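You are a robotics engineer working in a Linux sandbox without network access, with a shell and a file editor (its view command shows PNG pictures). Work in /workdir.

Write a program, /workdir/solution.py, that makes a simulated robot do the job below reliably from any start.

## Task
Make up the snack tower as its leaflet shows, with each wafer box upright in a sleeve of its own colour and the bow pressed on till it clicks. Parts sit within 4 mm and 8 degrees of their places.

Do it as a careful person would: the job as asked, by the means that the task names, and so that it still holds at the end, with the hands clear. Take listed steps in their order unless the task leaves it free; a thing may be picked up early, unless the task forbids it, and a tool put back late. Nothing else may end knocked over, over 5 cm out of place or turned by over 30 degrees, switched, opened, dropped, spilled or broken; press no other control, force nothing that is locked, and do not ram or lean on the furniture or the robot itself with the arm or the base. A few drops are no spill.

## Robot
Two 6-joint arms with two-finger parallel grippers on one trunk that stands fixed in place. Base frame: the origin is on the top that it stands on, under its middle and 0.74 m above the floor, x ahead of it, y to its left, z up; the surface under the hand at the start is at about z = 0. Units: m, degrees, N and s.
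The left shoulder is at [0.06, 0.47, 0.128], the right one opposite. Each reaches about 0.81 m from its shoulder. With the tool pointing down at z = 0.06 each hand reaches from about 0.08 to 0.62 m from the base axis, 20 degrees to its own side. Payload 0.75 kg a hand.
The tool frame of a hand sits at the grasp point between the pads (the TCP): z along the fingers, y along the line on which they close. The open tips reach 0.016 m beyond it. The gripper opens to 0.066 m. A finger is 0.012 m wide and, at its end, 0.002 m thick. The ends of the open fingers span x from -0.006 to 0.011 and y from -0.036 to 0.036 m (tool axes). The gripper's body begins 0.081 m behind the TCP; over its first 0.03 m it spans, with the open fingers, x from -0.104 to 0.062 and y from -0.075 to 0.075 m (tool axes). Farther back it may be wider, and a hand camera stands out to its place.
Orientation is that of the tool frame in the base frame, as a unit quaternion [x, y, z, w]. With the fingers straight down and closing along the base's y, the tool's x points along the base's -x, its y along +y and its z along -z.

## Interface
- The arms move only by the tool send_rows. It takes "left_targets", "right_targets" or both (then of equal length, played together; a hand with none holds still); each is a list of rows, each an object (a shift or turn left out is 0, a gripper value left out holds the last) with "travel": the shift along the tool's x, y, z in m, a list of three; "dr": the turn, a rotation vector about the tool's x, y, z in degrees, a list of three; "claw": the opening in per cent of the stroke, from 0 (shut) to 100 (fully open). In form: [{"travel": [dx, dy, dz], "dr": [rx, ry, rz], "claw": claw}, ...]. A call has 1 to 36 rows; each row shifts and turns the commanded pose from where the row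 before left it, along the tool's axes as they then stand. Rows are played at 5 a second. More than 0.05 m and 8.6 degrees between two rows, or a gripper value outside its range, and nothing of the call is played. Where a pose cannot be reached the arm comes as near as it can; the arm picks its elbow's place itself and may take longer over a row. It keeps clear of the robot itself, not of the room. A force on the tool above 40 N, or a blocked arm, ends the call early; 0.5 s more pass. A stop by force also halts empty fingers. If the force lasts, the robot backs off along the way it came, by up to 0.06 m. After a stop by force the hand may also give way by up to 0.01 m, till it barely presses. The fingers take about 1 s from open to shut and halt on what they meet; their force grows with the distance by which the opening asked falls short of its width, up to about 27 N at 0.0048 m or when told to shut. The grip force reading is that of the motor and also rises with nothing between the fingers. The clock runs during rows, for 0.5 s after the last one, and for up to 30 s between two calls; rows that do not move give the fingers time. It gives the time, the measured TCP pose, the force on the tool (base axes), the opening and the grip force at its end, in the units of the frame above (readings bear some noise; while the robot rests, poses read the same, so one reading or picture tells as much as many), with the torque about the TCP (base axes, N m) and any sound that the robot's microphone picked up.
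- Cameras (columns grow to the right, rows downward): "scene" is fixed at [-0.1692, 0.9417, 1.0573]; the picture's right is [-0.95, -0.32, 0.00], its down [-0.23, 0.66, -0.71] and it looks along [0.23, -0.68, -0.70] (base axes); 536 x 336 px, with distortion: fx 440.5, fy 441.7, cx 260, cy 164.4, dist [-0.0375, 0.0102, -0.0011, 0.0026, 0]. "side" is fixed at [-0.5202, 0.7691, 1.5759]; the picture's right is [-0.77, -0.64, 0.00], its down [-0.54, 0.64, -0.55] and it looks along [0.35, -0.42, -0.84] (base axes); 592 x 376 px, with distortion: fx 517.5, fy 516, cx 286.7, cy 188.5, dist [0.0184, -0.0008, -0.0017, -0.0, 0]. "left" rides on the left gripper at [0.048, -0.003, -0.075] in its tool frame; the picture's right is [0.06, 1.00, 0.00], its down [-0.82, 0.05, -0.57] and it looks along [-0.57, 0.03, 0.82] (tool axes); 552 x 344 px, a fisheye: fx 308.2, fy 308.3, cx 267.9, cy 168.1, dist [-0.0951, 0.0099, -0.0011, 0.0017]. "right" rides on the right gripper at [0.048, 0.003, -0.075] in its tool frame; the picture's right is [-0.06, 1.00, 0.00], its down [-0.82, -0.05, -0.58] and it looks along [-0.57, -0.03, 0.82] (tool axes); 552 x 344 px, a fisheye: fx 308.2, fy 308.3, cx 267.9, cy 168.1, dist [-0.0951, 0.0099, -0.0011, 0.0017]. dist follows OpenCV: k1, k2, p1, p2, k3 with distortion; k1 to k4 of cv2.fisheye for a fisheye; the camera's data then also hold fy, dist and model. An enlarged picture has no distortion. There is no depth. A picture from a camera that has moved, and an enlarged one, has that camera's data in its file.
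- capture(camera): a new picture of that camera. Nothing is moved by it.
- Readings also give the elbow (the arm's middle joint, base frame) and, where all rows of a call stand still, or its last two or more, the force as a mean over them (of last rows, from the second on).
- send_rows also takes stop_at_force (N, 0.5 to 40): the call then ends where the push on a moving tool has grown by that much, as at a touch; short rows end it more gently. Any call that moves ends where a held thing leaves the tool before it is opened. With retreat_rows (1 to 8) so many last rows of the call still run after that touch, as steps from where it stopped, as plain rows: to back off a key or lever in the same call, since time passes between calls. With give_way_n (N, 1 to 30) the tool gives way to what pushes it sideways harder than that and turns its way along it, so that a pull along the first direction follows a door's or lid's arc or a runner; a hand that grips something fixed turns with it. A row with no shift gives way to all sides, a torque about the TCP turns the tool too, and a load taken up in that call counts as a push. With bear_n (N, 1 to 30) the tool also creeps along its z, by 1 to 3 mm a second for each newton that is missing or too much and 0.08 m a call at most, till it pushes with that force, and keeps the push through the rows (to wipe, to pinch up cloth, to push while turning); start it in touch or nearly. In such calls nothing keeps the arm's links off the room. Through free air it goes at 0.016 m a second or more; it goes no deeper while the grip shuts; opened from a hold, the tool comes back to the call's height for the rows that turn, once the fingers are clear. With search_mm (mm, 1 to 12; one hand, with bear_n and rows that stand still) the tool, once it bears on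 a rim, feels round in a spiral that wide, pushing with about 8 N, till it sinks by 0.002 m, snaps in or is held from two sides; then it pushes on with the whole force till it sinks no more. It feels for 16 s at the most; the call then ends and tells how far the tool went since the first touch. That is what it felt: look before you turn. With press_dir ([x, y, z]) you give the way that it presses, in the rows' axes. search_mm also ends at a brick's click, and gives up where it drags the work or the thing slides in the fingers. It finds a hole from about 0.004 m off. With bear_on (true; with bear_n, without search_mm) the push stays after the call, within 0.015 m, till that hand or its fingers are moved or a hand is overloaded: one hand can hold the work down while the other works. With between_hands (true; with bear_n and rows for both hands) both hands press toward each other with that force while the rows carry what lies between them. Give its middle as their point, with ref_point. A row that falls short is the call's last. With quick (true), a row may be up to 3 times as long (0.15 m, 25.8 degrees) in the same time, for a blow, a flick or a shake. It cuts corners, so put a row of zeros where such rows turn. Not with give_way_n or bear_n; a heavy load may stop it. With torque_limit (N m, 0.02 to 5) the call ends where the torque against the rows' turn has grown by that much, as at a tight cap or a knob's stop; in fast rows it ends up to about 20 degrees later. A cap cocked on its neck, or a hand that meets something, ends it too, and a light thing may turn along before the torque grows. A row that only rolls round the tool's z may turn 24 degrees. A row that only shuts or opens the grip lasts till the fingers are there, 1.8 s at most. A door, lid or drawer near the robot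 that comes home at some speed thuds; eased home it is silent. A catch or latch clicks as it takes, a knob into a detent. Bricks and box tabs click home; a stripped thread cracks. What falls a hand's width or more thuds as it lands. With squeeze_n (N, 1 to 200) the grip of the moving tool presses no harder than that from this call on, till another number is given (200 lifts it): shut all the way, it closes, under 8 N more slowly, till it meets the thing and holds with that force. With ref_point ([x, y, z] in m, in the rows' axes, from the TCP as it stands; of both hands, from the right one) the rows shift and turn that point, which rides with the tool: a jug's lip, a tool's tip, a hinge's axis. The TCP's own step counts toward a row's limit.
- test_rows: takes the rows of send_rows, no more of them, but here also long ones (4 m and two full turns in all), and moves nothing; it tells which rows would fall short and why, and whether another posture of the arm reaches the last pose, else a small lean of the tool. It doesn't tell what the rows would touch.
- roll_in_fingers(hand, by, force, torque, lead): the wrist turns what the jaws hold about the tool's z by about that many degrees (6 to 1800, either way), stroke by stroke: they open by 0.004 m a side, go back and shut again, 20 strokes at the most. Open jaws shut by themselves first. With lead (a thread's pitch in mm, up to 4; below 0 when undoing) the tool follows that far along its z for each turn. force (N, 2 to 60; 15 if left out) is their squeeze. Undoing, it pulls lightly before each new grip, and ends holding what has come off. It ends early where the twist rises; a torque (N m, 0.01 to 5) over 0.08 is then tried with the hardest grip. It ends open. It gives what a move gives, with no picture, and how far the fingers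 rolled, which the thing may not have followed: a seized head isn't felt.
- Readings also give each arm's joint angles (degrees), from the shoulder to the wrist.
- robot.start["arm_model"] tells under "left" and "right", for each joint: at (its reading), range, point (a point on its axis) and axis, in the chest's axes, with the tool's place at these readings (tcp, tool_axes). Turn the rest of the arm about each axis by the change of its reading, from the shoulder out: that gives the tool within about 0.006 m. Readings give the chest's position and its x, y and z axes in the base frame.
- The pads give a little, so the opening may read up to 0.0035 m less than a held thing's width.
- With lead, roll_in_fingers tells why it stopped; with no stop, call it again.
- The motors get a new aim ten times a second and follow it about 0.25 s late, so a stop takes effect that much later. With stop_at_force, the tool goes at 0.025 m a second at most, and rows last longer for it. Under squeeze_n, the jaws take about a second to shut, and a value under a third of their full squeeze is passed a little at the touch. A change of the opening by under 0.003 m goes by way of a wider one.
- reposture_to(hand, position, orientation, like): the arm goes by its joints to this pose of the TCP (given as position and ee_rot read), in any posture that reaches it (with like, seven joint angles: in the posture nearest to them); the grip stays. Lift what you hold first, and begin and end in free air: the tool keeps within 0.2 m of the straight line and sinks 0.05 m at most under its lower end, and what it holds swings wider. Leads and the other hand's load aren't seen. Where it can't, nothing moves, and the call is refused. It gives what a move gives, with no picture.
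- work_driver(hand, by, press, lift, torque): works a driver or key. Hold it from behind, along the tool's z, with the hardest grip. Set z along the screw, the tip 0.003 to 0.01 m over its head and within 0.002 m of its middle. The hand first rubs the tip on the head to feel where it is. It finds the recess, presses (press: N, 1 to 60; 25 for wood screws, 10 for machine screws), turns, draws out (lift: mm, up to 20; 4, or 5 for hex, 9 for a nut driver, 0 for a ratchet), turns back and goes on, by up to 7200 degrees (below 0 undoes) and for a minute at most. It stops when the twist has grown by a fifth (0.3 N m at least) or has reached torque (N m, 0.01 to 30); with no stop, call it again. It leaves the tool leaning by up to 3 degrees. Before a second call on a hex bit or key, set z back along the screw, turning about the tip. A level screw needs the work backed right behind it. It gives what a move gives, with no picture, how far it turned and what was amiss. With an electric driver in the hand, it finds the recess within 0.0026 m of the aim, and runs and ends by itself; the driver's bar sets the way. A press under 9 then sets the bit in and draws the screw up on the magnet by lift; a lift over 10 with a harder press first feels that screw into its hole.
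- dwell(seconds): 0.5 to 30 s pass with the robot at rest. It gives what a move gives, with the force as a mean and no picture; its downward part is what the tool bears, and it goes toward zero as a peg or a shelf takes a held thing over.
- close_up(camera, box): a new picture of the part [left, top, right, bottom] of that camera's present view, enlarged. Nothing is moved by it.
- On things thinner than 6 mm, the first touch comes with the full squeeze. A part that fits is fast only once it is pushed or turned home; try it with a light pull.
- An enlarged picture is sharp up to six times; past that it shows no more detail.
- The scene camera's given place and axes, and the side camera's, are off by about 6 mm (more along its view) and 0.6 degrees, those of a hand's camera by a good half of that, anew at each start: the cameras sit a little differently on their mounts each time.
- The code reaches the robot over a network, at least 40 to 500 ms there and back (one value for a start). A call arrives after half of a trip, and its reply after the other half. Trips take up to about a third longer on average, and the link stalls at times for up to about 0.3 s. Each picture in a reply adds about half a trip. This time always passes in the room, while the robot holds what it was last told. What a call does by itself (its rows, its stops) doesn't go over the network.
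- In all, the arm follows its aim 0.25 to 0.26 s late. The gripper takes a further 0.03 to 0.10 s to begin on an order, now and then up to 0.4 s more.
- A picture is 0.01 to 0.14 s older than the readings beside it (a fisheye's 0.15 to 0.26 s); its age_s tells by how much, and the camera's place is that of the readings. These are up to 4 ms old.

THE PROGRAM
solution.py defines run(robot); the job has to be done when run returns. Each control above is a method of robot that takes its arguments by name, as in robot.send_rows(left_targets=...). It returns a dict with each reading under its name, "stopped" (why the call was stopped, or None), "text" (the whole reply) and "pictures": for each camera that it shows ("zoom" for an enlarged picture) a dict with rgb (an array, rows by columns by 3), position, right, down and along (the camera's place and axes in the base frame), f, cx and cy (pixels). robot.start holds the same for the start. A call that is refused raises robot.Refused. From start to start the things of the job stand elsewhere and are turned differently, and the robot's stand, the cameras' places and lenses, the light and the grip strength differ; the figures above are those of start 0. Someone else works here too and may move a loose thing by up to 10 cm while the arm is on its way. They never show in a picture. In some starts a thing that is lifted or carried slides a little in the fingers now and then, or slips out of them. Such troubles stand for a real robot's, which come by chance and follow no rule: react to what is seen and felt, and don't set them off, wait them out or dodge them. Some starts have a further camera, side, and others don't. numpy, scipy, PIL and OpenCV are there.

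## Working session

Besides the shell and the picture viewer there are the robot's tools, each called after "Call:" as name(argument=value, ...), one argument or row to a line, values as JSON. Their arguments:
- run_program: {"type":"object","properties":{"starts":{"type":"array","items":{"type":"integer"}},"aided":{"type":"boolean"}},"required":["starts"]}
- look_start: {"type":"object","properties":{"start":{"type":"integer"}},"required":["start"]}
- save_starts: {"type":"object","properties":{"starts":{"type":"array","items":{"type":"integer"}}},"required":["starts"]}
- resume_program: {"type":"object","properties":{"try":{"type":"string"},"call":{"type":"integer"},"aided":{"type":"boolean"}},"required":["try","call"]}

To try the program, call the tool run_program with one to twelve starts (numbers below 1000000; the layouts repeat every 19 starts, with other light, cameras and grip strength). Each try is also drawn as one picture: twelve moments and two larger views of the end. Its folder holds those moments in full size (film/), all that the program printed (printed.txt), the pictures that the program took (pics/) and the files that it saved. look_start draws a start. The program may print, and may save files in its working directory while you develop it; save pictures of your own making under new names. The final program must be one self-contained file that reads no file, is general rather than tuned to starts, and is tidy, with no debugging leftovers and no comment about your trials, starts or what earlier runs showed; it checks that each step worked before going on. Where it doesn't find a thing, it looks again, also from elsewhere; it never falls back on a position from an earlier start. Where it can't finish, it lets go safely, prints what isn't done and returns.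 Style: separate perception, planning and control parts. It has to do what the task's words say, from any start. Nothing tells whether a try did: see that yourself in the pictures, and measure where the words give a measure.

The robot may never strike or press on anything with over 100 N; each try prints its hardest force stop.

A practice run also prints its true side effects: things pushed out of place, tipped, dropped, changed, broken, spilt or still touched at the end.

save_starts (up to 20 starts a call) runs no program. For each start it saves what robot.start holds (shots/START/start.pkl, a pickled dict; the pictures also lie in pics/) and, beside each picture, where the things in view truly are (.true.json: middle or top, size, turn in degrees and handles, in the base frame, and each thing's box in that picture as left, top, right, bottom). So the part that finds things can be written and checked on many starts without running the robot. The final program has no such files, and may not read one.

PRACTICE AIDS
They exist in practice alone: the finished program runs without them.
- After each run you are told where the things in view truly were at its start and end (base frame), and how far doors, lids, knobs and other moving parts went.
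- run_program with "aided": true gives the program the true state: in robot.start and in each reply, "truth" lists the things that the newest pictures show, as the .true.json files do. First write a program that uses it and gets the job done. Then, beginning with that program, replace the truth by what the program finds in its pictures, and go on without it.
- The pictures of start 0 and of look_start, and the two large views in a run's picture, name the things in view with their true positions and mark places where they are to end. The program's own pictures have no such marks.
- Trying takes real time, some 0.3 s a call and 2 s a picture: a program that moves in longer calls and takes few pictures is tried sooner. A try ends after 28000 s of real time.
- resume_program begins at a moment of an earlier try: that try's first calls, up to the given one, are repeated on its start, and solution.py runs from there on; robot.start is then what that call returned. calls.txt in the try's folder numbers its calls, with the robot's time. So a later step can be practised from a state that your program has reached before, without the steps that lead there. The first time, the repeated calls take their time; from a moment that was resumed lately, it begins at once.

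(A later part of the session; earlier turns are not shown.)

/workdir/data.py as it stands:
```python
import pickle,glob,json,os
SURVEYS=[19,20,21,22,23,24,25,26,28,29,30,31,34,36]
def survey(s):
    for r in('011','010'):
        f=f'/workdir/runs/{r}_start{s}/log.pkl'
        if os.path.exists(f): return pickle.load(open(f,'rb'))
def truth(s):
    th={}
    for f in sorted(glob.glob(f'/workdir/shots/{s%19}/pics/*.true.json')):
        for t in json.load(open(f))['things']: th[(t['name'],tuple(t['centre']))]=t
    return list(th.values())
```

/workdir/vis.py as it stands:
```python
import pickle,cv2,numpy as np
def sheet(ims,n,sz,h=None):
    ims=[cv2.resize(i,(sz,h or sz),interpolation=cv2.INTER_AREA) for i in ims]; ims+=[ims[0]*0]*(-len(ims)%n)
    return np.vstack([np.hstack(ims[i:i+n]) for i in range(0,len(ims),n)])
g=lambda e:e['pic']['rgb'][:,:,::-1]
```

```bash
cd /workdir; cat src/h_arm.py src/i_world.py
```

```text
# ======================================================================
# Control: one arm, with its sag and the play in its joints
# ======================================================================

FRICTION = np.radians([0.25, 0.9, 0.6, 0.25, 0.25, 0.25])
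AT_REST = np.radians([0.05, 0.07, 0.08, 0.15, 0.12, 0.35])
LEFT_ALONE = np.radians([0.17, 0.14, 0.14, 0.22, 0.15, 0.4])
LIFTING, STEERING = [1, 2], [3, 4]
STILL = {"travel": [0.0, 0.0, 0.0]}
# A change of the opening by this much tells that the held part slides in the fingers.
SLIDING = 0.0008
# The upward force that friction alone shows in a descent, and how much more makes a touch, a push and a press.
FREE_DESCENT, TOUCH, PUSH, PRESS = 3.0, 5.5, 9.0, 12.0
# The stiffness of the stretched arm, in newtons a metre.
SOFTEST = 450


def rows_along(poses):
    """Rows that take the commanded pose through these poses."""
    steps = [inverse(a) @ b for a, b in zip(poses, poses[1:])]
    return [{"travel": T[:3, 3].tolist(), "dr": np.degrees(rot_log(T[:3, :3])).tolist()} for T in steps]


class Arm:
    """Moves one arm. Paths are given in true joint angles.

    `aim` is what the robot was last told; it is `adrift` once the robot has not got all the way there.
    """

    def __init__(self, robot, side, sounds):
        self.robot, self.side, self.sounds = robot, side, sounds
        self.take(robot.start)
        self.eye = HandEye(side, inverse(tool_pose(side, self.read)) @ camera_pose(robot.start["pictures"][side]))
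        self.aim, self.adrift, self.trim, self.load = self.read, False, np.zeros((2, 6)), None

    def take(self, reply):
        """Keeps the readings; the TCP's position reads finer than the joint angles and refines them."""
        mirror = -SIDES[self.side]
        self.posture = [float(angle) for angle in reply[f"{self.side}_joint angles"]]
        q = np.radians(self.posture)[[0, 1, 3, 4, 5, 6]] * [mirror, 1, 1, mirror, 1, mirror]
        J, error = jacobian(self.side, q), reply[f"{self.side}_position"] - tool_pose(self.side, q)[:3, 3]
        self.read = q + J.T @ np.linalg.solve(J @ J.T + 0.1 ** 2 * np.eye(3), error)
        self.opening, self.upthrust = reply[f"{self.side}_gripper_width"], reply[f"{self.side}_ft_force"][2]
        self.sounds.add(str(reply.get("heard")))

    @property
    def clicked(self):
        return any("snap" in sound or "click" in sound for sound in self.sounds)

    @property
    def joints(self):
        return self.read + self.eye.offsets

    @property
    def tool(self):
        return tool_pose(self.side, self.joints)

    def lead(self, q, way):
        """How far the aim must lie from the joints for them to stand at q, arriving in the given directions."""
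        reach = np.hypot(*(arm_points(self.side, q)[1] - shoulder(self.side))[:2])
        sag = np.radians([0, 2.9 * reach, 0.35, 0, 0, 0])
        return way * FRICTION - sag + self.trim[0] * (1 - way) / 2 + self.trim[1] * (1 + way) / 2

    def guess_aim(self):
        """Takes the aim to lie where the joints have come to rest."""
        self.aim, self.adrift = self.read + self.lead(self.read, np.zeros(6)), True

    def send(self, rows, **options):
        """Plays some rows, and tells whether all of them were in reach."""
        try:
            reply = self.robot.send_rows(**{f"{self.side}_targets": rows}, **options)
        except self.robot.Refused as refusal:
            self.guess_aim()
            raise Trouble(f"the {self.side} arm refused a move: {refusal}") from refusal
        self.take(reply)
        if reply["stopped"]:
            self.guess_aim()
            raise Trouble(f"the {self.side} arm stopped: {reply['stopped']}")
        return "out of reach" not in reply["text"]

    def aim_at(self, *stops):
        """Takes the aim through some joint angles, and tells whether it got to the last."""
        aims = [self.aim]
        for stop in stops:
            aims += joint_steps(self.side, aims[-1], stop, 0.048, 8.3 * DEG)
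        rows = rows_along([tool_pose(self.side, aim) for aim in aims]) + [STILL] * (2 if len(aims) > 4 else 1)
        arrived, self.aim = all(self.send(rows[first:first + 36]) for first in range(0, len(rows), 36)), aims[-1]
        if not arrived:
            self.guess_aim()
        return arrived

    def aims_for(self, path, slack):
        """The aims that take the joints along a path, and the directions in which they arrive."""
        aims, last = [], self.read
        for q in np.array(path) - self.eye.offsets:
            way = np.sign(q - last) * (np.abs(q - last) > slack)
            last = np.where(way, q, last)
            aims.append(last + self.lead(last, way))
        return aims, way

    def can_follow(self, path):
        """Asks the robot whether it would go all along a path; it keeps farther from itself than it needs to."""
        aims = self.aims_for(path, AT_REST)[0][::-(len(path) // 36 + 1)][::-1]
        rows = rows_along([tool_pose(self.side, aim) for aim in [self.aim, *aims]])
        with suppress(self.robot.Refused):
            return "fall short" not in self.robot.test_rows(**{f"{self.side}_targets": rows})["text"]
        return False

    def follow(self, path, free=True):
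        """Goes along a path, and tells whether it got to the end; in free air it learns from where it comes to rest."""
        aims, way = self.aims_for(path, AT_REST if free else LEFT_ALONE)
        arrived = self.aim_at(*aims)
        error = self.aim - self.read - self.lead(self.read, way)
        if free and arrived and np.abs(error).max() < 2 * DEG:
            rate = 0.1 * np.abs(way) + 0.35 * np.array([way < 0, way > 0])
            self.trim = np.clip(self.trim + rate * error, -DEG, DEG)
        return arrived

    def relax(self):
        """Takes back the push on whatever the hand has met."""
        self.follow([self.joints], free=False)

    def settle(self, goal, tip=(0, 0, 0), tolerance=0.001, tries=8):
        """Repeats small moves till a point of the tool lies over its place."""
        for attempt in range(tries):
            miss = apply(self.tool, tip) - apply(goal, tip)
            if norm(miss[:2]) < tolerance and abs(miss[2]) < 0.0025 and norm(step_between(self.tool, goal)[3:]) < DEG:
                return
            if attempt > 1 and norm(miss) > 0.01:
                self.rise(0.03)
                self.guess_aim()
                raise Trouble(f"the {self.side} hand is held up")
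            self.follow(straight(self.side, self.tool, goal))

    def lower(self, goal, step, beyond=0.0, force=TOUCH, tip=(0, 0, 0), rim=np.inf):
        """Sinks step by step to a goal's height or so far beyond it, and gives how far above the goal it ends.

        It ends early at a click, where it pushes with that force, or where the held part slides. The wrist steers
        the tip over its place till it passes the rim, which is that high above the goal.
        """
        start, planned, opening = self.tool, self.joints, self.opening
        way = np.sign(joints_for(self.side, shifted(start, -UP * 0.015)) - planned)
        down, pauses, felt = 0.0, 0, [FREE_DESCENT]
        self.sounds.clear()
        while pauses < 9 and not self.clicked and abs(self.opening - opening) < SLIDING:
            left, behind = self.tool[2, 3] - goal[2, 3] + beyond, self.tool[2, 3] - start[2, 3] + down
            if left < 0.001 or max(felt[-1] - max(FREE_DESCENT, np.median(felt)), SOFTEST * behind) > force:
                break
            miss = apply(goal, tip) - apply(self.tool, tip)
            above, aside = -miss[2] - rim, norm(miss[:2])
            if 0.001 < above < 0.007 and aside > (0.001 if pauses < 6 else 0.002):
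                pauses += 1
            else:
                down += np.clip(left, 0.002, step)
            q = joints_for(self.side, shifted(start, -UP * down))
            aim, planned = self.aim + q - planned, q
            aim[LIFTING] = (q - self.eye.offsets + self.lead(q, way))[LIFTING]
            if above > -0.003:
                aim[STEERING] += 0.6 * np.linalg.solve(jacobian(self.side, q, tip)[:2, STEERING], miss[:2])
            self.aim_at(aim)
            felt.append(self.upthrust)
        return self.tool[2, 3] - goal[2, 3]

    def rise(self, height):
        """Goes straight up, by that height or as far as it reaches."""
        path = straight(self.side, self.tool, shifted(self.tool, UP * height), 0.008)
        self.follow([q for q in path if q[2] > LOWEST[2] - 6 * DEG] or [self.joints], free=False)

    def set_fingers(self, opening, **options):
        self.send([{**STILL, "claw": float(100 * min(1, opening / STROKE))}, STILL], **options)

    def shut(self, **options):
        """Closes the fingers, and gives the width of what they hold."""
        self.set_fingers(0, **options)
        return self.opening

    def synchronise(self):
        """Tells the robot the aim outright, since its own drifts over many rows and is unknown after a stop."""
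        T = tool_pose(self.side, self.aim)
        with suppress(self.robot.Refused):
            self.take(self.robot.reposture_to(hand=self.side, position=T[:3, 3].tolist(), like=self.posture,
                                              orientation=Rotation.from_matrix(T[:3, :3]).as_quat().tolist()))
            self.adrift, self.trim = False, np.zeros((2, 6))

    def shoot(self):
        reply = self.robot.capture(camera=self.side)
        self.sounds.add(str(reply.get("heard")))
        return Shot(reply["pictures"][self.side], self.read, self.opening)

    def look(self):
        return self.eye.view(self.shoot())

    @property
    def solids(self):
        return arm_solids(self.side, self.joints, self.opening)


# ======================================================================
# Perception: what is known of the tower and the table
# ======================================================================

HOVER = 0.014
LOW_THINGS = block(ANY, (1.0, 1.3), 0, 0.14, (0.3, 0))
FAR_THINGS = block(ANY, (0.4, 0.7), 0, 0.28, (0.7, 0))
NEAREST_WALL = WALL_BEHIND.moved(pose([0.24, 0, 0]))


@dataclass(eq=False)
class Seat:
    """A part's place on its host; it is entered straight down over the depth."""

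    shape: Shape
    host: Thing
    local: np.ndarray
    depth: float
    filled: bool = False

    @property
    def pose(self):
        return self.host.pose @ self.local

    @property
    def entry(self):
        return self.depth + HOVER

    @property
    def rises(self):
        return 0.002, self.depth + HOVER / 2

    def miss(self, T):
        """How far a part at T is from sitting here, in metres and radians; it cannot truly be too deep."""
        local = inverse(self.pose) @ T
        turn = abs(wrapped(heading(local[:, 0]), self.shape.period)) if self.shape.period else 0.0
        return norm([*local[:2, 3], max(local[2, 3], -0.4 * local[2, 3])]), max(turn, np.arccos(min(1, local[2, 2])))


def seat_in(socket, shape, host):
    return Seat(shape, host, socket.frame @ pose(UP * (shape.top - socket.half[2])), 2 * socket.half[2])


class World:
    """The tower with its seats in the leaflet's order, the loose parts and the things around them."""

    def __init__(self):
        self.base, self.tier = Thing(BASE, np.eye(4)), Thing(TIER, np.eye(4))
        self.steps = [
            [seat_in(sleeve, GREEN_BOX if sleeve.colour == GREEN else ORANGE_BOX, self.base) for sleeve in SLEEVES],
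            [Seat(TIER, self.base, pose(UP * POST_TOP), PEG.top - POST_TOP)],
            [Seat(BOW, self.tier, pose(UP * KNOB_TOP), PIN_TOP - KNOB_TOP)],
            [seat_in(ring, TUBE, self.tier) for ring in RINGS],
        ]
        self.seats, self.tier_seat = sum(self.steps, []), self.steps[1][0]
        self.loose, self.board, self.leaflet, self.ground = [], None, None, None

    @property
    def open_seats(self):
        """The empty seats of the first step that is not finished."""
        return next(filter(None, ([seat for seat in step if not seat.filled] for step in self.steps)), [])

    @property
    def placed(self):
        return {seat: self.tier if seat is self.tier_seat else Thing(seat.shape, seat.pose)
                for seat in self.seats if seat.filled}

    @property
    def tower(self):
        return [self.base, Thing(PEG, self.base.pose), *self.placed.values()]

    @property
    def things(self):
        return [*self.tower, *filter(None, (self.board, self.leaflet)), *self.loose] if self.board else []

    @property
    def tower_top(self):
        return max(solid.corners[:, 2].max() for solid in solids_of(self.tower))

    @property
    def unsure(self):
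        """The space that things may take up while it is not known where they are."""
        tall = cylinder(ANY, 0.3, 0, self.tower_top, self.base.pose[:2, 3]) if self.board else NEAREST_WALL
        return [LOW_THINGS, tall] + [FAR_THINGS] * (self.leaflet is None)

    @property
    def screens(self):
        """The big solids that hide loose parts from some sides."""
        card = self.leaflet.solids[:1] if self.leaflet else []
        return MAST + card + ([PLATE.moved(self.tier.pose)] if self.tier_seat.filled else [])

    def missing(self, shape):
        """How many parts of this shape are neither on the tower nor known to lie about."""
        return (sum(seat.shape is shape and not seat.filled for seat in self.seats)
                - sum(thing.shape is shape for thing in self.loose))

    def grounded(self, thing):
        """The thing set on the board or the table, if it seems to be near that."""
        ground = BOARD_TOP * (PLANK.distance(apply(inverse(self.board.pose), thing.pose[:3, 3]) * [1, 1, 0]) < 0.001)
        T = levelled(thing.pose) if thing.pose[2, 2] > 0.998 else thing.pose
        T = thing.shape.resting(T[:3, :3], T[:2, 3], ground)
        return replace(thing, pose=T) if -0.006 < T[2, 3] - thing.pose[2, 3] < 0.008 else thing

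    def shift_tower(self, host, T):
        """Takes a new pose of the base or the tier, and moves the other one along."""
        change = T @ np.linalg.inv(host.pose)
        self.base.pose, self.tier.pose = change @ self.base.pose, change @ self.tier.pose

    def sight_host(self, host, view, hidden_by=()):
        """The pose of the base or the tier as this view shows it, or None."""
        others = solids_of(thing for thing in self.tower if thing is not host) + list(hidden_by)
        fit = fit_edges(shape_edges(host.shape, others), host.pose, [view], doubt(0.004, 2, 0.002, 0.5),
                        (12, 8, 5, 3, 2), levelled(host.pose))
        return fit.pose if fit.quality > (0.36 if fit.samples > 60 else 0.5) and fit.samples > 24 else None

    def follow_host(self, host, view, hidden_by):
        """Moves the tower to where this view shows it, and tells whether it does."""
        seen = self.sight_host(host, view, hidden_by)
        if seen is not None:
            self.shift_tower(host, seen)
        return seen is not None

    def find_tower(self, views):
        """Finds the tower as built so far, which may have been moved."""
        solids = [solid.moved(inverse(self.base.pose)) for thing in self.tower if thing.shape is not PEG
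                  for solid in thing.solids]
        whole = Shape("tower", solids, [solid for solid in solids if solid.colour not in (GOLD, WOOD)])
        x, y, yaw = *self.base.pose[:2, 3], heading(self.base.pose[:, 0])
        views, near = nearest_views(views, self.base.middle), np.arange(-0.12, 0.121, 0.015)

        def fit_from(T):
            return fit_edges(shape_edges(whole), T, views, doubt(0.005, 4, 0.0003, 0.1), (10, 6, 3, 2))

        fit = fit_from(pose([x, y, BOARD_TOP], rot_z(yaw)))
        poses = level_poses(x + near, y + near, BOARD_TOP, yaw + np.radians([-40, -20, 0, 20, 40]))
        poses = ranked(whole, poses, views) if fit.quality < 0.3 else []
        for _ in range(4):
            if fit.quality < 0.3:
                start = climb(whole, poses[0], views, doubt(0.008, 8, 0, 0))[0]
                fit = max(fit, fit_from(start), key=lambda fit: fit.quality)
                poses = poses[np.linalg.norm(poses[:, :3, 3] - poses[0, :3, 3], axis=1) > 0.03]
        if fit.quality < 0.2:
            raise Trouble("the tower does not show")
        self.shift_tower(self.base, fit.pose)

    def review_tower(self, views):
        """Finds the tower, and empties the seats whose parts do not show; the bow is fast once it has clicked."""
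        self.find_tower(views)
        unaccounted = [Thing(TIER, self.tier_seat.pose)] * self.missing(TIER)
        for seat, thing in self.placed.items():
            others = [other for other in self.tower + unaccounted if norm(other.pose - thing.pose) > 1e-9]
            seat.filled = seat.shape is BOW or open_match(thing, nearest_views(views, thing.middle), others) > -0.4

    def take_stock(self, views):
        """Brings all that is known up to date with views of the whole table."""
        self.review_tower(views)
        for view in views:
            view.explain(solids_of(self.tower))
        self.board, leaflet = Thing(BOARD, find_board(views, self.base).pose), find_leaflet(views)
        self.leaflet = Thing(LEAFLET, leaflet.pose) if leaflet.quality > 0.35 else self.leaflet
        for view in views:
            view.screens = self.screens
        kept = [confirm(thing, nearest_views(views, thing.middle), self.things, 0.0007) for thing in self.loose]
        self.loose = [self.grounded(thing) for thing in kept if thing]
        for view in views:
            view.explain(solids_of(self.loose))
        for seat in self.open_seats:
            showing = nearest_views(views, seat.pose[:3, 3])
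            thing = self.missing(seat.shape) and confirm(Thing(seat.shape, seat.pose), showing, self.things, 0.005)
            if thing:
                if seat.shape is BOW or not self.accept(seat, thing.pose):
                    self.loose.append(thing)
                for view in views:
                    view.explain(thing.solids)
        for shape in GRIPS:
            self.loose += map(self.grounded, find_parts(shape, self.missing(shape), views, self.things))
        near = np.arange(-0.14, 0.141, 0.008)
        tower = self.base.pose[0, 3] + near, self.base.pose[1, 3] + near, np.arange(0.025, self.tower_top, 0.012)
        for shape in {seat.shape for seat in self.open_seats}:
            self.loose += find_parts(shape, self.missing(shape), views, self.things, tower, tumbled_poses)
        self.ground = level_ground(views, self.board, [thing for thing in self.loose if not thing.lying])

    def accept(self, seat, T):
        """Counts a seat as filled if a part at T sits in it."""
        distance, angle = seat.miss(T)
        seat.filled = distance < 0.005 and angle < 8 * DEG
        if seat.filled and seat is self.tier_seat:
            self.tier.pose = T
        return seat.filled

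    def leads(self, views):
        """Places where the colour of a missing part shows."""
        places = [seed for shape in GRIPS if self.missing(shape) for seed in seeds(shape.colour, views)[:4]]
        return np.reshape(places, (-1, 3))
```

```bash
cd /workdir; awk -F' ' '{n=substr($1,2)+0; if (n>=383 && n<=560) print}' runs/043_start173/log.txt | cut -c1-220 | head -200
```

```text
#383 t571 c40 synchronise PRINT adrift False load True moved [0.0 -0.7 0.6 -0.2 -0.1 0.1]
#386 t574 c40 sight_host q0.42 n117 [0.2 -0.9 -0.4 0.9 -0.1 -0.0]
#386 t574 c41 find_held q0.35 n34 [-2.3 -0.1 0.6 1.4 1.7 -0.4] from [-1.4 -0.1 -0.4 1.3 0.9 -0.4]
#389 t577 c41 settle [1.4 -1.6 -1.7]
#397 t586 c41 TRUTH upper tier [353.0 -12.0 156.0] tilt 1
#397 t586 c41 TRUTH ribbon bow [353.0 -13.0 205.0] tilt 1
#398 t587 c41 TRUTH upper tier [354.0 -14.0 157.0] tilt 4
#398 t587 c41 TRUTH ribbon bow [356.0 -16.0 206.0] tilt 4
#399 t588 c41 TRUTH upper tier [354.0 -13.0 156.0] tilt 1
#399 t588 c41 TRUTH ribbon bow [354.0 -13.0 205.0] tilt 1
#400 t589 c41 TRUTH upper tier [353.0 -12.0 156.0] tilt 0
#400 t589 c41 TRUTH ribbon bow [354.0 -13.0 205.0] tilt 0
#401 t590 c41 TRUTH ribbon bow [353.0 -12.0 205.0] tilt 0
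#402 t591 c41 TRUTH ribbon bow [354.0 -13.0 205.0] tilt 0
#403 t592 c41 TRUTH upper tier [354.0 -13.0 156.0] tilt 0
#403 t592 c41 lower left -1.9 n14 F[10.3 11.1 3.6] op20.8 rim21 12:2.1 9:2.2 8:1.7 4:0.9 1:1.1 1:1.0 1:0.8 -2:1.5 -4:1.2 -7:1.0 -11:0.2 -14:0.3 -17:0.2 -20:0.4 -23:0.3
#404 t592 c41 find_held q0.30 n20 [-2.0 0.1 0.3 1.2 2.7 -0.4] from [-2.3 -0.1 0.6 1.4 1.7 -0.4]
#405 t594 c41 TRUTH upper tier [353.0 -12.0 156.0] tilt 0
#405 t594 c41 TRUTH ribbon bow [353.0 -12.0 205.0] tilt 0
#407 t596 c41 sight_host q0.39 n161 [0.7 -0.7 -0.1 0.9 0.0 -0.7]
#407 t596 c41 check_seated q0.41 n39 miss [-0.3 1.2 -0.4] TRUE sweet tube [389.0 -43.0 162.0] y-61.0 t0
#407 t596 c41 next_move ==== right tu[231.4 -213.0 47.0] w22 lean-17 cost3.3 -> [326.7 20.0 163.7] seat
#412 t602 c41 confirm tu[231.4 -213.0 47.0] True q0.57 n45 [1.6 -1.0 -3.1 -0.2 -0.0 0.0]
#417 t607 c41 lower left -0.4 n3 F[1.4 1.5 3.8] op37.8 end [0.8 -1.9]
#420 t611 c41 set_fingers 0.0 -> 20.9 F16.0
#422 t613 c42 find_held q0.58 n34 [-1.3 -0.5 -1.1 -1.3 1.0 0.4] from [0.8 0.0 -0.4 0.0 -0.3 0.0]
#425 t617 c42 sight_host q0.46 n74 [0.2 0.5 0.4 0.5 -0.3 0.4]
#425 t617 c42 find_held q0.56 n34 [-1.1 -0.6 -2.0 -1.4 1.0 0.4] from [-1.3 -0.5 -1.1 -1.3 1.0 0.4]
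#428 t620 c42 sight_host q0.53 n36 [-0.3 0.1 -1.2 0.4 0.1 0.1]
#428 t620 c42 find_held q0.42 n34 [-1.4 -0.7 -1.3 -1.5 1.4 0.5] from [-1.1 -0.6 -2.0 -1.4 1.0 0.4]
#440 t633 c42 TRUTH ribbon bow [353.0 -13.0 205.0] tilt 0
#441 t634 c42 TRUTH upper tier [353.0 -13.0 156.0] tilt 0
#441 t634 c42 TRUTH ribbon bow [354.0 -13.0 205.0] tilt 0
#442 t635 c42 TRUTH ribbon bow [353.0 -13.0 205.0] tilt 0
#444 t637 c42 TRUTH upper tier [353.0 -13.0 156.0] tilt 1
#444 t637 c42 TRUTH ribbon bow [353.0 -13.0 205.0] tilt 1
#446 t640 c42 TRUTH ribbon bow [353.0 -14.0 205.0] tilt 1
#446 t640 c42 lower left 7.6 n17 F[5.9 11.3 11.2] op21.0 rim21 13:0.7 12:0.7 5:1.6 5:1.4 5:1.5 4:1.2 4:0.2 3:0.4 -4:0.8 -5:0.0 -9:0.6 -11:0.5 -12:0.4 -12:1.1 -12:1.2 -12:1.4 -13:1.8 -13:2.3
#447 t641 c42 TRUTH upper tier [353.0 -12.0 156.0] tilt 0
#447 t641 c42 TRUTH ribbon bow [353.0 -12.0 205.0] tilt 0
#450 t644 c43 sight_host q0.51 n76 [0.3 -0.3 1.0 0.5 -0.3 0.2]
#450 t644 c43 find_held q0.57 n32 [-1.3 -0.8 -1.8 -1.3 2.4 0.4] from [-1.4 -0.7 -1.3 -1.5 1.4 0.5]
#453 t646 c43 sight_host q0.52 n34 [-0.6 -0.1 -0.5 0.3 0.1 -0.2]
#453 t646 c43 find_held q0.45 n35 [-1.5 -0.8 -1.3 -1.3 2.4 0.4] from [-1.3 -0.8 -1.8 -1.3 2.4 0.4]
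#461 t655 c43 TRUTH upper tier [353.0 -13.0 156.0] tilt 0
#461 t655 c43 TRUTH ribbon bow [353.0 -13.0 205.0] tilt 0
#462 t656 c43 TRUTH upper tier [354.0 -13.0 156.0] tilt 0
#462 t656 c43 TRUTH ribbon bow [354.0 -13.0 205.0] tilt 0
#463 t657 c43 TRUTH upper tier [353.0 -13.0 156.0] tilt 0
#463 t657 c43 TRUTH ribbon bow [353.0 -13.0 205.0] tilt 0
#464 t658 c43 TRUTH upper tier [353.0 -13.0 156.0] tilt 1
#464 t658 c43 TRUTH ribbon bow [353.0 -13.0 205.0] tilt 1
#465 t659 c43 TRUTH ribbon bow [353.0 -14.0 205.0] tilt 1
#467 t662 c43 lower left 7.1 n14 F[6.7 11.6 11.1] op21.0 rim21 14:1.0 8:1.3 5:0.6 4:0.7 -1:0.2 -4:0.6 -5:0.4 -7:0.4 -11:0.6 -12:1.0 -12:1.2 -12:1.3 -13:1.6 -13:2.3 -14:2.6
#468 t664 c43 TRUTH upper tier [353.0 -13.0 156.0] tilt 0
#468 t664 c43 TRUTH ribbon bow [353.0 -13.0 205.0] tilt 0
#471 t666 c43 sight_host q0.48 n73 [0.3 -0.5 1.0 0.3 -0.2 0.3]
#471 t666 c43 find_held q0.54 n34 [-1.6 -0.9 -1.6 -1.1 3.2 0.3] from [-1.5 -0.8 -1.3 -1.3 2.4 0.4]
#474 t668 c44 sight_host q0.53 n28 [0.0 0.2 -0.4 0.1 0.0 -0.4]
#474 t668 c44 find_held q0.47 n31 [-1.8 -0.8 -1.3 -1.1 3.3 0.3] from [-1.6 -0.9 -1.6 -1.1 3.2 0.3]
#484 t679 c44 TRUTH ribbon bow [354.0 -13.0 205.0] tilt 0
#485 t680 c44 TRUTH upper tier [354.0 -13.0 156.0] tilt 0
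#486 t681 c44 TRUTH upper tier [353.0 -13.0 156.0] tilt 1
#486 t681 c44 TRUTH ribbon bow [353.0 -14.0 205.0] tilt 1
#487 t682 c44 TRUTH upper tier [353.0 -13.0 156.0] tilt 0
#487 t682 c44 TRUTH ribbon bow [353.0 -13.0 205.0] tilt 1
#487 t682 c44 lower left 8.2 n13 F[6.6 10.6 8.9] op20.8 rim21 13:0.9 13:0.8 8:1.1 3:0.5 -0:1.1 -2:0.4 -4:1.5 -8:1.7 -10:1.6 -11:1.8 -12:2.1 -12:2.3 -12:2.4 -13:3.3
#488 t684 c44 TRUTH ribbon bow [353.0 -13.0 205.0] tilt 0
#491 t686 c44 sight_host q0.47 n72 [-0.1 0.2 0.2 0.4 -0.1 -0.1]
#491 t686 c44 find_held q0.55 n34 [-1.8 -0.8 -1.7 -0.9 3.8 0.3] from [-1.8 -0.8 -1.3 -1.1 3.3 0.3]
#494 t689 c44 sight_host q0.56 n28 [0.1 -0.2 -0.6 0.2 -0.1 -0.5]
#494 t689 c44 find_held q0.46 n34 [-2.0 -0.7 -1.3 -0.8 4.1 0.2] from [-1.8 -0.8 -1.7 -0.9 3.8 0.3]
#498 t694 c45 sight_host q0.61 n187 [-2.0 2.2 0.1 -1.0 0.2 -0.6]
#501 t702 c46 sight_host q0.60 n148 [-1.0 2.2 -0.8 -0.1 0.1 -0.2]
#501 t702 c46 find_held q0.40 n74 [0.7 -2.2 -1.6 -1.6 3.6 0.5] from [-2.0 -0.7 -1.3 -0.8 4.1 0.2]
#514 t716 c46 TRUTH upper tier [353.0 -13.0 156.0] tilt 1
#514 t716 c46 TRUTH ribbon bow [353.0 -13.0 205.0] tilt 1
#516 t718 c46 lower left 7.7 n14 F[6.0 8.8 8.1] op20.8 rim21 15:1.6 12:0.4 8:0.3 6:0.4 2:0.4 1:0.4 -3:0.1 -6:0.5 -10:0.2 -12:0.2 -13:0.3 -13:0.3 -13:0.4 -13:0.9 -13:1.4
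#517 t720 c46 TRUTH upper tier [353.0 -13.0 156.0] tilt 0
#517 t720 c46 TRUTH ribbon bow [353.0 -13.0 205.0] tilt 0
#520 t723 c46 sight_host q0.47 n69 [1.3 -2.7 0.5 0.4 -0.1 0.2]
#520 t723 c46 find_held q0.60 n33 [-2.4 -0.8 -1.0 -0.5 5.2 0.2] from [-2.0 -0.7 -1.3 -0.8 3.6 0.2]
#523 t725 c47 sight_host q0.49 n22 [-0.1 0.6 -1.3 0.1 0.1 -0.4] FAILED
#523 t725 c47 find_held q0.46 n30 [-2.3 -0.6 -1.1 -0.5 5.3 0.2] from [-2.4 -0.8 -1.0 -0.5 5.2 0.2]
#527 t728 c47 sight_host q0.59 n159 [-0.9 2.8 -2.3 -0.1 0.1 -0.9]
#530 t736 c48 sight_host q0.61 n187 [-2.1 2.4 -0.9 -0.9 0.2 -1.2]
#530 t736 c49 find_held q0.46 n74 [1.3 -2.3 -5.6 -0.7 3.6 0.2] from [-2.3 -0.6 -1.1 -0.5 5.3 0.2]
#546 t753 c49 lower left 8.2 n15 F[6.9 10.3 10.0] op20.8 rim21 14:1.4 10:2.6 7:1.8 7:1.7 6:0.8 3:0.6 1:0.3 -2:0.2 -2:0.2 -4:0.5 -8:0.2 -12:0.3 -12:0.3 -13:0.8 -12:0.9 -13:1.7
#550 t758 c49 sight_host q0.46 n65 [2.7 -3.8 1.5 0.6 0.1 -1.1]
#550 t758 c49 find_held q0.69 n33 [-2.3 -0.5 -1.6 -0.3 5.9 0.1] from [-2.3 -0.6 -1.1 -0.5 3.6 0.1]
#553 t760 c49 sight_host q0.69 n16 [-0.1 -1.0 0.4 0.2 0.2 -0.6] FAILED
#553 t760 c49 find_held q0.46 n25 [-2.5 -0.4 -1.2 -0.4 6.2 0.1] from [-2.3 -0.5 -1.6 -0.3 5.9 0.1]
#557 t763 c50 sight_host q0.55 n182 [-1.9 1.7 0.4 -1.0 0.2 -0.7]
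#560 t770 c51 sight_host q0.59 n161 [-1.1 1.5 -0.8 -0.2 0.1 -0.5]
#560 t770 c51 find_held q0.44 n73 [1.3 -2.1 -2.1 -1.1 4.4 0.4] from [-2.5 -0.4 -1.2 -0.4 6.2 0.1]
```

```bash
cd /workdir; cat dev.py; sed -n 1,200p exp/main.py
```

```text
import glob,pickle,time,sys
for f in sorted(glob.glob('/workdir/src/[a-y]_*.py')): exec(compile(open(f).read(),f,'exec'))
from data import *
from vis import sheet
np.set_printoptions(linewidth=200,suppress=True,precision=2)
def rpose(r,h): return pose(r[h+'_position'],Rotation.from_quat(r[h+'_ee_rot']).as_matrix())
def draw(view,srcs,sc=1.5,im=None,col=(255,255,0)):
    if im is None: im=cv2.resize(np.ascontiguousarray(view.picture['rgb'][:,:,::-1]),None,fx=sc,fy=sc,interpolation=cv2.INTER_CUBIC)
    for e,T in srcs:
        P,D,_=e(view,T)
        if not len(P): continue
        k=view.seen[view.index(view.project(P))]; P=P[k];D=D[k]
        for a,b in zip(view.project(P-D*9e-4),view.project(P+D*9e-4)): cv2.line(im,tuple((((a+.5)*sc-.5)*16).astype(int)),tuple((((b+.5)*sc-.5)*16).astype(int)),col,1,cv2.LINE_AA,4)
    return im
MM=np.r_[[1e3]*3,[1/DEG]*3]
import devlib
NOM={h:pose([.048,-.003*SIDES[h],-.074],rot_exp(np.radians(r))) for h,r in (('left',[-28.09,-26.41,83.65]),('right',[-26.85,-28.51,90.21]))}
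def survey_shots(s):
    log,mv=survey(s); out={}
    for h in SIDES:
        qs=[m[3] for m in mv if m[0]==h][-8:-1]
        out[h]=[(e['pic'],joints_for(h,devlib.fk(h,q))) for e,q in zip([e for e in log if e['cam']==h],qs)]
    return out
def refine_dims(build,g,items,names,rounds=5,span=3,fixed=()):
    """items: [view,pose]; build(g)->Shape"""
    g=np.array(g,float)
    for it in range(rounds):
        S=build(g); n=len(g); A=np.diag([1e12 if k in fixed else 1/.003**2 for k in names]); b=np.zeros(n); Q=[]
        Sd=[build(g+1e-7*v) for v in np.eye(n)]
        for item in items:
            v=item[0]; f=fit_edges(shape_edges(S),item[1],[v],doubt(.01,3),(span*2,span)); item[1]=T=f.pose; Q.append(f.quality)
            allp=lambda S:joined([s.edges(v.eye) for s in S.at(T)])[0]
            P0=allp(S); P,D,C=shape_edges(S)(v,T); idx=np.array([np.abs(P0-p).sum(1).argmin() for p in P]); sh=v.seen[v.index(v.project(P))]
            off,st,jac,_=trace_edges(v,P,D,C,T[:3,3],span); vt=st*np.exp(-.5*(off/(span/2))**2); k=vt.argmax(1); r=off[np.arange(len(k)),k]; w=vt.max(1)
            cols=[]
            for s in Sd:
                P1=allp(s); cols.append((((P1-P0)/1e-7)[idx][sh]*jac[:,:3]).sum(1) if len(P1)==len(P0) else 0*r)
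            J=np.c_[np.array(cols).T,jac]; H=J.T@(J*w[:,None]); gg=J.T@(w*r); H[n:,n:]+=np.diag(1/doubt(.01,3)**2); K=H[:n,n:]@np.linalg.inv(H[n:,n:]); A+=H[:n,:n]-K@H[n:,:n]; b+=gg[:n]-K@gg[n:]
        g=g+np.linalg.solve(A,b); print(' '.join('%s %.2f'%(k,x*1e3) for k,x in zip(names,g)),'q %.3f'%np.mean(Q))
    return g
def survey_views(s):
    cal=pickle.load(open('/workdir/cal.pkl','rb')); hands={h:HandEye(h,NOM[h]) for h in SIDES}
    for h in SIDES: vars(hands[h]).update(cal[s][0][h])
    return [hands[h].view(Shot(p,q,.066)) for h,v in survey_shots(s).items() for p,q in v],cal[s][1]
def mosaic(views,T,xs,ys):
    P=apply(T,grid(xs,ys,[0])); ims=[]
    for v in views:
        u=v.project(P).astype(np.float32); im=cv2.remap(v.picture['rgb'].astype(np.float32),u[:,0].reshape(len(xs),-1),u[:,1].reshape(len(xs),-1),cv2.INTER_LINEAR)
        im[~v.seen[v.index(u)].reshape(len(xs),-1)]=np.nan; ims.append(im)
    return np.nan_to_num(np.nanmedian(ims,0)).astype(np.uint8)[:,:,::-1].copy()
def calls(run):
    f=open(f'/workdir/runs/{run}/calls.pkl','rb'); out={0:('start',{},pickle.load(f))}
    while True:
        try: n,name,k,r=pickle.load(f); out[n]=(name,k,r)
        except Exception: return out
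exec(open('/workdir/exp/main.py').read().split('def instrument')[0])
def state(run,n): return load_state(f'/workdir/runs/{run}/state_{n}.pkl',None)
def view_at(C,n,job):
    name,k,r=C[n]; arm=job.arms[k['camera']]; m=n
    while arm.side+'_position' not in C[m][2]: m-=1
    arm.take(C[m][2]); return arm.eye.view(Shot(r['pictures'][arm.side],arm.read,arm.opening))
def views_in(C,a,b,job): return [view_at(C,n,job) for n in range(a,b+1) if n in C and C[n][0]=='capture']
def show(ims,n=2,w=552,h=344): cv2.imwrite('/workdir/v/m.png',sheet(ims,n,w,h))
def last_state(run,n):
    return state(run,max(k for k in (int(f.split('_')[-1][:-4]) for f in glob.glob(f'/workdir/runs/{run}/state_*.pkl')) if k<=n))
def pics(run,ns,n=3,w=552,h=344):
    C=calls(run); show([C[k][2]['pictures'][C[k][1]['camera']]['rgb'][:,:,::-1] for k in ns],n,w,h)
def crop(v,p,half=0.04,out=200,im=None):
    p=np.array(p); c=v.project(p); r=min(190,max(12,int(half/norm(v.eye-p)*v.f))); im=v.picture['rgb'][:,:,::-1] if im is None else im
    im=cv2.copyMakeBorder(np.ascontiguousarray(im),400,400,400,400,cv2.BORDER_CONSTANT); x,y=int(c[0])+400,int(c[1])+400
    return cv2.resize(im[y-r:y+r,x-r:x+r],(out,out),interpolation=cv2.INTER_CUBIC)

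import sys, pickle, time, traceback, io, os, builtins
MM=np.r_[[1e3]*3,[1/DEG]*3]
SHAPES={s.name:s for s in(BASE,PEG,TIER,BOW,TUBE,GREEN_BOX,ORANGE_BOX,BOARD,LEAFLET)}
class Recorder:
    def __init__(self, robot):
        self.robot=robot; self.start=robot.start; self.Refused=robot.Refused; self.calls=[]; self.known={}; self.f=open('log.txt','w',buffering=1); self.truth=robot.start.get('truth'); self.n0=0; self.store=open('calls.pkl','wb'); pickle.dump(self.start,self.store); self.t=0
    def note(self,*a): builtins.print('#%d t%.0f c%.0f'%(self.n0,self.t,time.process_time()),*a,file=self.f)
    def __getattr__(self,name):
        def call(**k):
            try: r=getattr(self.robot,name)(**k)
            except self.robot.Refused as e: self.note('REFUSED',name,e); raise
            self.n0+=1; pickle.dump((self.n0,name,k,r),self.store); self.store.flush(); self.t=r.get('time_s',self.t); self.last=r
            if r.get('truth'):
                self.truth=r['truth']
                for t in self.truth:
                    if t['name'] in('ribbon bow','upper tier'):
                        m='%s %s tilt %s'%(t['name'],f1(np.array(t['centre'])*1e3),t.get('tilt'))
                        if self.known.get(t['name'])!=m: self.known[t['name']]=m; self.note('TRUTH',m)
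            if name=='send_rows' and 'out of reach' in r['text']: self.note('STOP short',[l for l in r['text'].split('\n') if 'out of reach' in l][0][-140:])
            if r.get('stopped'): self.note('STOP',name,r['stopped'])
            for line in r.get('text','').split('\n'):
                if line.startswith('heard'): self.note('SOUND',line[:200])
            return r
        return call
def dump_state(job,name):
    class P(pickle.Pickler):
        def persistent_id(s,o):
            if isinstance(o,Shape) and SHAPES.get(o.name) is o: return ('shape',o.name)
            if isinstance(o,Recorder): return ('robot',)
            if isinstance(o,View): return ('view',{k:(v if k not in('lab','shares','evidence','glare') else None) for k,v in vars(o).items() if k!='picture'},{k:v for k,v in o.picture.items() if k!='rgb'})
            if isinstance(o,type) and globals().get(o.__name__) is o and o.__name__ in('Job','World','Thing','Seat','Arm','HandEye','Load','Grip'): return ('class',o.__name__)
    P(open(name,'wb')).dump(job)
def load_state(name,R):
    class U(pickle.Unpickler):
        def persistent_load(s,p):
            if p[0]=='view': v=View.__new__(View); v.screens=[]; vars(v).update(p[1]); v.picture=p[2]; return v
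            return SHAPES[p[1]] if p[0]=='shape' else R if p[0]=='robot' else globals()[p[1]]
    job=U(open(name,'rb')).load()
    for a in job.arms.values(): vars(a).setdefault('sounds',set()); vars(a).setdefault('upthrust',0.); vars(a).setdefault('adrift',False)
    return job
def f1(v): return '['+' '.join('%.1f'%x for x in v)+']'
def instrument(R):
    G=globals(); G['print']=lambda *a:R.note('PRINT',*a,'' if sys.exc_info()[0] in(None,Trouble,Hindrance) else traceback.format_exc())
    def wrap(owner,name,after,before=None):
        f=owner[name] if owner is G else getattr(owner,name)
        def g(*a,**k):
            if before: before(*a,**k)
            r=f(*a,**k)
            msg=after(r,*a,**k) if after else None
            if msg: R.note(name,msg)
            return r
        owner.__setitem__(name,g) if owner is G else setattr(owner,name,g)
    def nearest(p):
        if not R.truth: return ''
        t=min(R.truth,key=lambda t:norm(t['centre']-p)); return 'TRUE %s %s y%s t%s'%(t['name'],f1(np.array(t['centre'])*1e3),t.get('yaw'),t.get('tilt'))
    desc=lambda t:'%s%s%s'%(t.shape.name[:2],f1(t.middle*1e3),'L' if t.lying else '')
    wrap(World,'take_stock',lambda r,w,v:'base %s %.1f; '%(f1(w.base.pose[:3,3]*1e3),heading(w.base.pose[:,0])/DEG)+' '.join(map(desc,w.loose))+' missing %s filled %s'%([w.missing(s) for s in GRIPS],''.join('01'[int(s.filled)] for s in w.seats)))
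    om=G['open_match']; oms=[]
    def om2(*a): oms.append(om(*a)); return oms[-1]
    G['open_match']=om2
    wrap(World,'review_tower',lambda r,w,v:'%s %s'%(q(),' '.join('%.2f'%x for x in oms)),lambda *a:oms.clear())
    wrap(G,'calibrate',lambda r,h,s:[f1(x.offsets/DEG) for x in h.values()])
    wrap(G,'find_held',lambda r,s,slip,v,*a,**k:'q%.2f n%d %s from %s'%(r.quality,r.samples,f1(step_between(np.eye(4),r.pose)*MM),f1(step_between(np.eye(4),slip)*MM)))
    wrap(G,'print_balance',lambda r,*a:'%.2f'%r)
    fe=G['fit_edges']; last=[None]
    def fe2(*a,**k): last[0]=fe(*a,**k); return last[0]
    G['fit_edges']=fe2; q=lambda:'q%.2f n%d'%(last[0].quality,last[0].samples)
    rf=G['refit']; fits=[]
    def rf2(*a,**k): fits.append(rf(*a,**k)); return fits[-1]
    G['refit']=rf2
    def conf(r,t,v,*a,**k):
        f=max(fits,key=lambda f:f.quality)
        return None if len(v)>4 and (r is not None or t.middle[2]>.06) else '%s %s q%.2f n%d %s'%(desc(t),r is not None,f.quality,f.samples,f1(step_between(t.pose,f.pose)*MM))
    wrap(G,'confirm',conf,lambda *a,**k:fits.clear())
    wrap(World,'sight_host',lambda r,w,h,*a:'%s %s'%(q(),f1(step_between(levelled(h.pose),last[0].pose)*MM)+' FAILED'*(r is None)))
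    wrap(Arm,'settle',lambda r,a,goal,tip=(0,0,0),*x,**k:norm((apply(a.tool,tip)-apply(goal,tip))[:2])>.0021 and f1((apply(a.tool,tip)-apply(goal,tip))*1e3))
    tr=[]
    def fol(r,a,path,free=True):
        e=step_between(tool_pose(a.side,path[-1]),a.tool)*MM
        return free and norm(e[:3])>7 and 'off %s aim-read %s trim %s %s q %s'%(f1(e),f1((a.aim-a.read)/DEG),f1(a.trim[0]/DEG),f1(a.trim[1]/DEG),f1(a.read/DEG))
    wrap(Arm,'follow',fol)
    wrap(Arm,'aim_at',lambda r,a,*x:tr.append(a.tool))
    def low(r,a,goal,*x,tip=(0,0,0),rim=None,**k):
        P=np.array([apply(T,tip)-apply(goal,tip) for T in tr])*1e3; s='left %.1f n%d F%s op%.1f '%(r*1e3,len(P)-1,f1(R.last[a.side+'_ft_force']),a.opening*1e3)
        if rim is None: return s+'end '+f1(P[-1,:2])
        return s+'rim%.0f '%(rim*1e3)+' '.join('%.0f:%.1f'%(p[2]-rim*1e3,norm(p[:2])) for p in P)
    wrap(Arm,'lower',low,lambda a,*x,**k:tr.__setitem__(slice(None),[a.tool]))
    wrap(G,'find_stem',lambda r,g,slip,*a:'q%.2f n%d %s'%(r.quality,r.samples,f1(step_between(slip,r.pose)*MM)))
    wrap(Arm,'set_fingers',lambda r,a,o,**k:o==0 and '%.1f -> %.1f F%.1f'%(o*1e3,a.opening*1e3,R.last[a.side+'_grasp_force']))
    def probe(r,j,a,seat,*x,**k):
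        if not R.truth or seat.shape is not TIER: return None
        j.other(a).shoot(); g={t['name']:t for t in R.truth}
        if 'upper tier' not in g or 'tower base' not in g: return 'unseen'
        t,b=g['upper tier'],g['tower base']; m=(apply(a.tool,a.load.foot)-seat.pose[:3,3])*1e3
        return 'TRUE tier-base %s tilt %s yaw %s %s base %s | model %s q %s'%(f1((np.array(t['centre'])-b['centre'])*1e3),t.get('tilt'),t.get('yaw'),b.get('yaw'),f1(np.array(b['centre'])*1e3),f1(m),f1(a.read/DEG))
    wrap(Job,'sight_from_side',probe); wrap(Job,'goes_home',probe,lambda j,a,s,g:(lambda m:m and R.note('before',m))(probe(None,j,a,s)))
    wrap(Arm,'can_follow',lambda r,a,p:not r and R.last['text'][:230]); wrap(Move,'bar',lambda r,m:'PRINT barred w%.0f'%(m.grip.width*1e3))
    wrap(Job,'check_seated',lambda r,j,a,s:'%s miss %s %s'%(q(),f1(step_between(s.pose,last[0].pose)[:3]*1e3),nearest(Thing(s.shape,s.pose).middle)))
    wrap(Job,'next_move',lambda r,j,s:'==== %s %s w%.0f lean%.0f cost%.1f -> %s %s'%(r[0].side,desc(r[0].thing),r[0].grip.width*1e3,np.arctan2(r[0].grip.tool[2,0],-r[0].grip.tool[2,2])/DEG,r[0].cost,f1(r[0].goal[:3,3]*1e3),'seat' if r[1] else 'ground'),lambda j,s:dump_state(j,'state_%d.pkl'%R.n0))
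    wrap(Job,'inspect',lambda r,j,t:'%s tilt %.0f'%(desc(t),np.arccos(t.pose[2,2].clip(-1,1))/DEG))
    wrap(G,'bow_pose',lambda r,n,v:'%s tilt %.0f views %d'%(f1(Thing(BOW,r).middle*1e3),np.arccos(r[2,2].clip(-1,1))/DEG,len(v)))
    drops=dict(DROPS); rng=np.random.default_rng(int(R.start['pictures']['left']['rgb'].sum()))
    def drop(j,a,m,seat):
        if drops.get(seat.shape.name,0)<=0: return
        drops[seat.shape.name]-=1; goal=shifted(a.load.tool_for(replace(seat,local=inverse(seat.host.pose)@m.goal)),UP*seat.entry)
        path=next(routes(a.side,a.joints,goal,j.room(a),a.opening,a.load.points),None)
        if path: a.follow(path[:1+int(rng.uniform(.15,1)*len(path))])
        R.note('PRINT DROP',seat.shape.name,f1(a.tool[:3,3]*1e3)); a.set_fingers(a.opening+.012); a.shut()
    wrap(Job,'fit',None,drop)
    count=[0]
    def fault(j,a,m,seat):
        count[0]+=1
        if count[0] in drops.get('drift',()):
            R.note('PRINT DRIFT'); a.take(R.send_rows(**{a.side+'_targets':[{'travel':(.018*a.tool[2,:3]).tolist()},STILL]}))
        elif count[0] in drops.get('guess',()): R.note('PRINT GUESS'); a.guess_aim()
    wrap(Job,'fit',None,fault)
    st=[None]
    wrap(Arm,'synchronise',lambda r,a:st[0][0] and 'PRINT adrift %s load %s moved %s'%(a.adrift,bool(a.load),f1(step_between(st[0][1],a.tool)*MM)),lambda a:st.__setitem__(0,(a.adrift,a.tool)))
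def run(robot):
    R=Recorder(robot); instrument(R)
    try:
        if RESUME:
            job=load_state('/workdir/runs/%s/state_%d.pkl'%RESUME,R); R.n0=RESUME[1]
        else:
            job=Job(R)
        if STEPS: job.world.steps=[job.world.steps[i] for i in STEPS]
        job.look_due=not RESUME; job.checked=False
        for T in (job.world.base.pose,job.world.tier.pose): u,_,vt=np.linalg.svd(T[:3,:3]); T[:3,:3]=u@vt
        job.work(); job.leave(); R.note('END',''.join('01'[int(s.filled)] for s in job.world.seats),'rss',__import__('resource').getrusage(0).ru_maxrss//1024)
    except Exception: R.note(traceback.format_exc())
```

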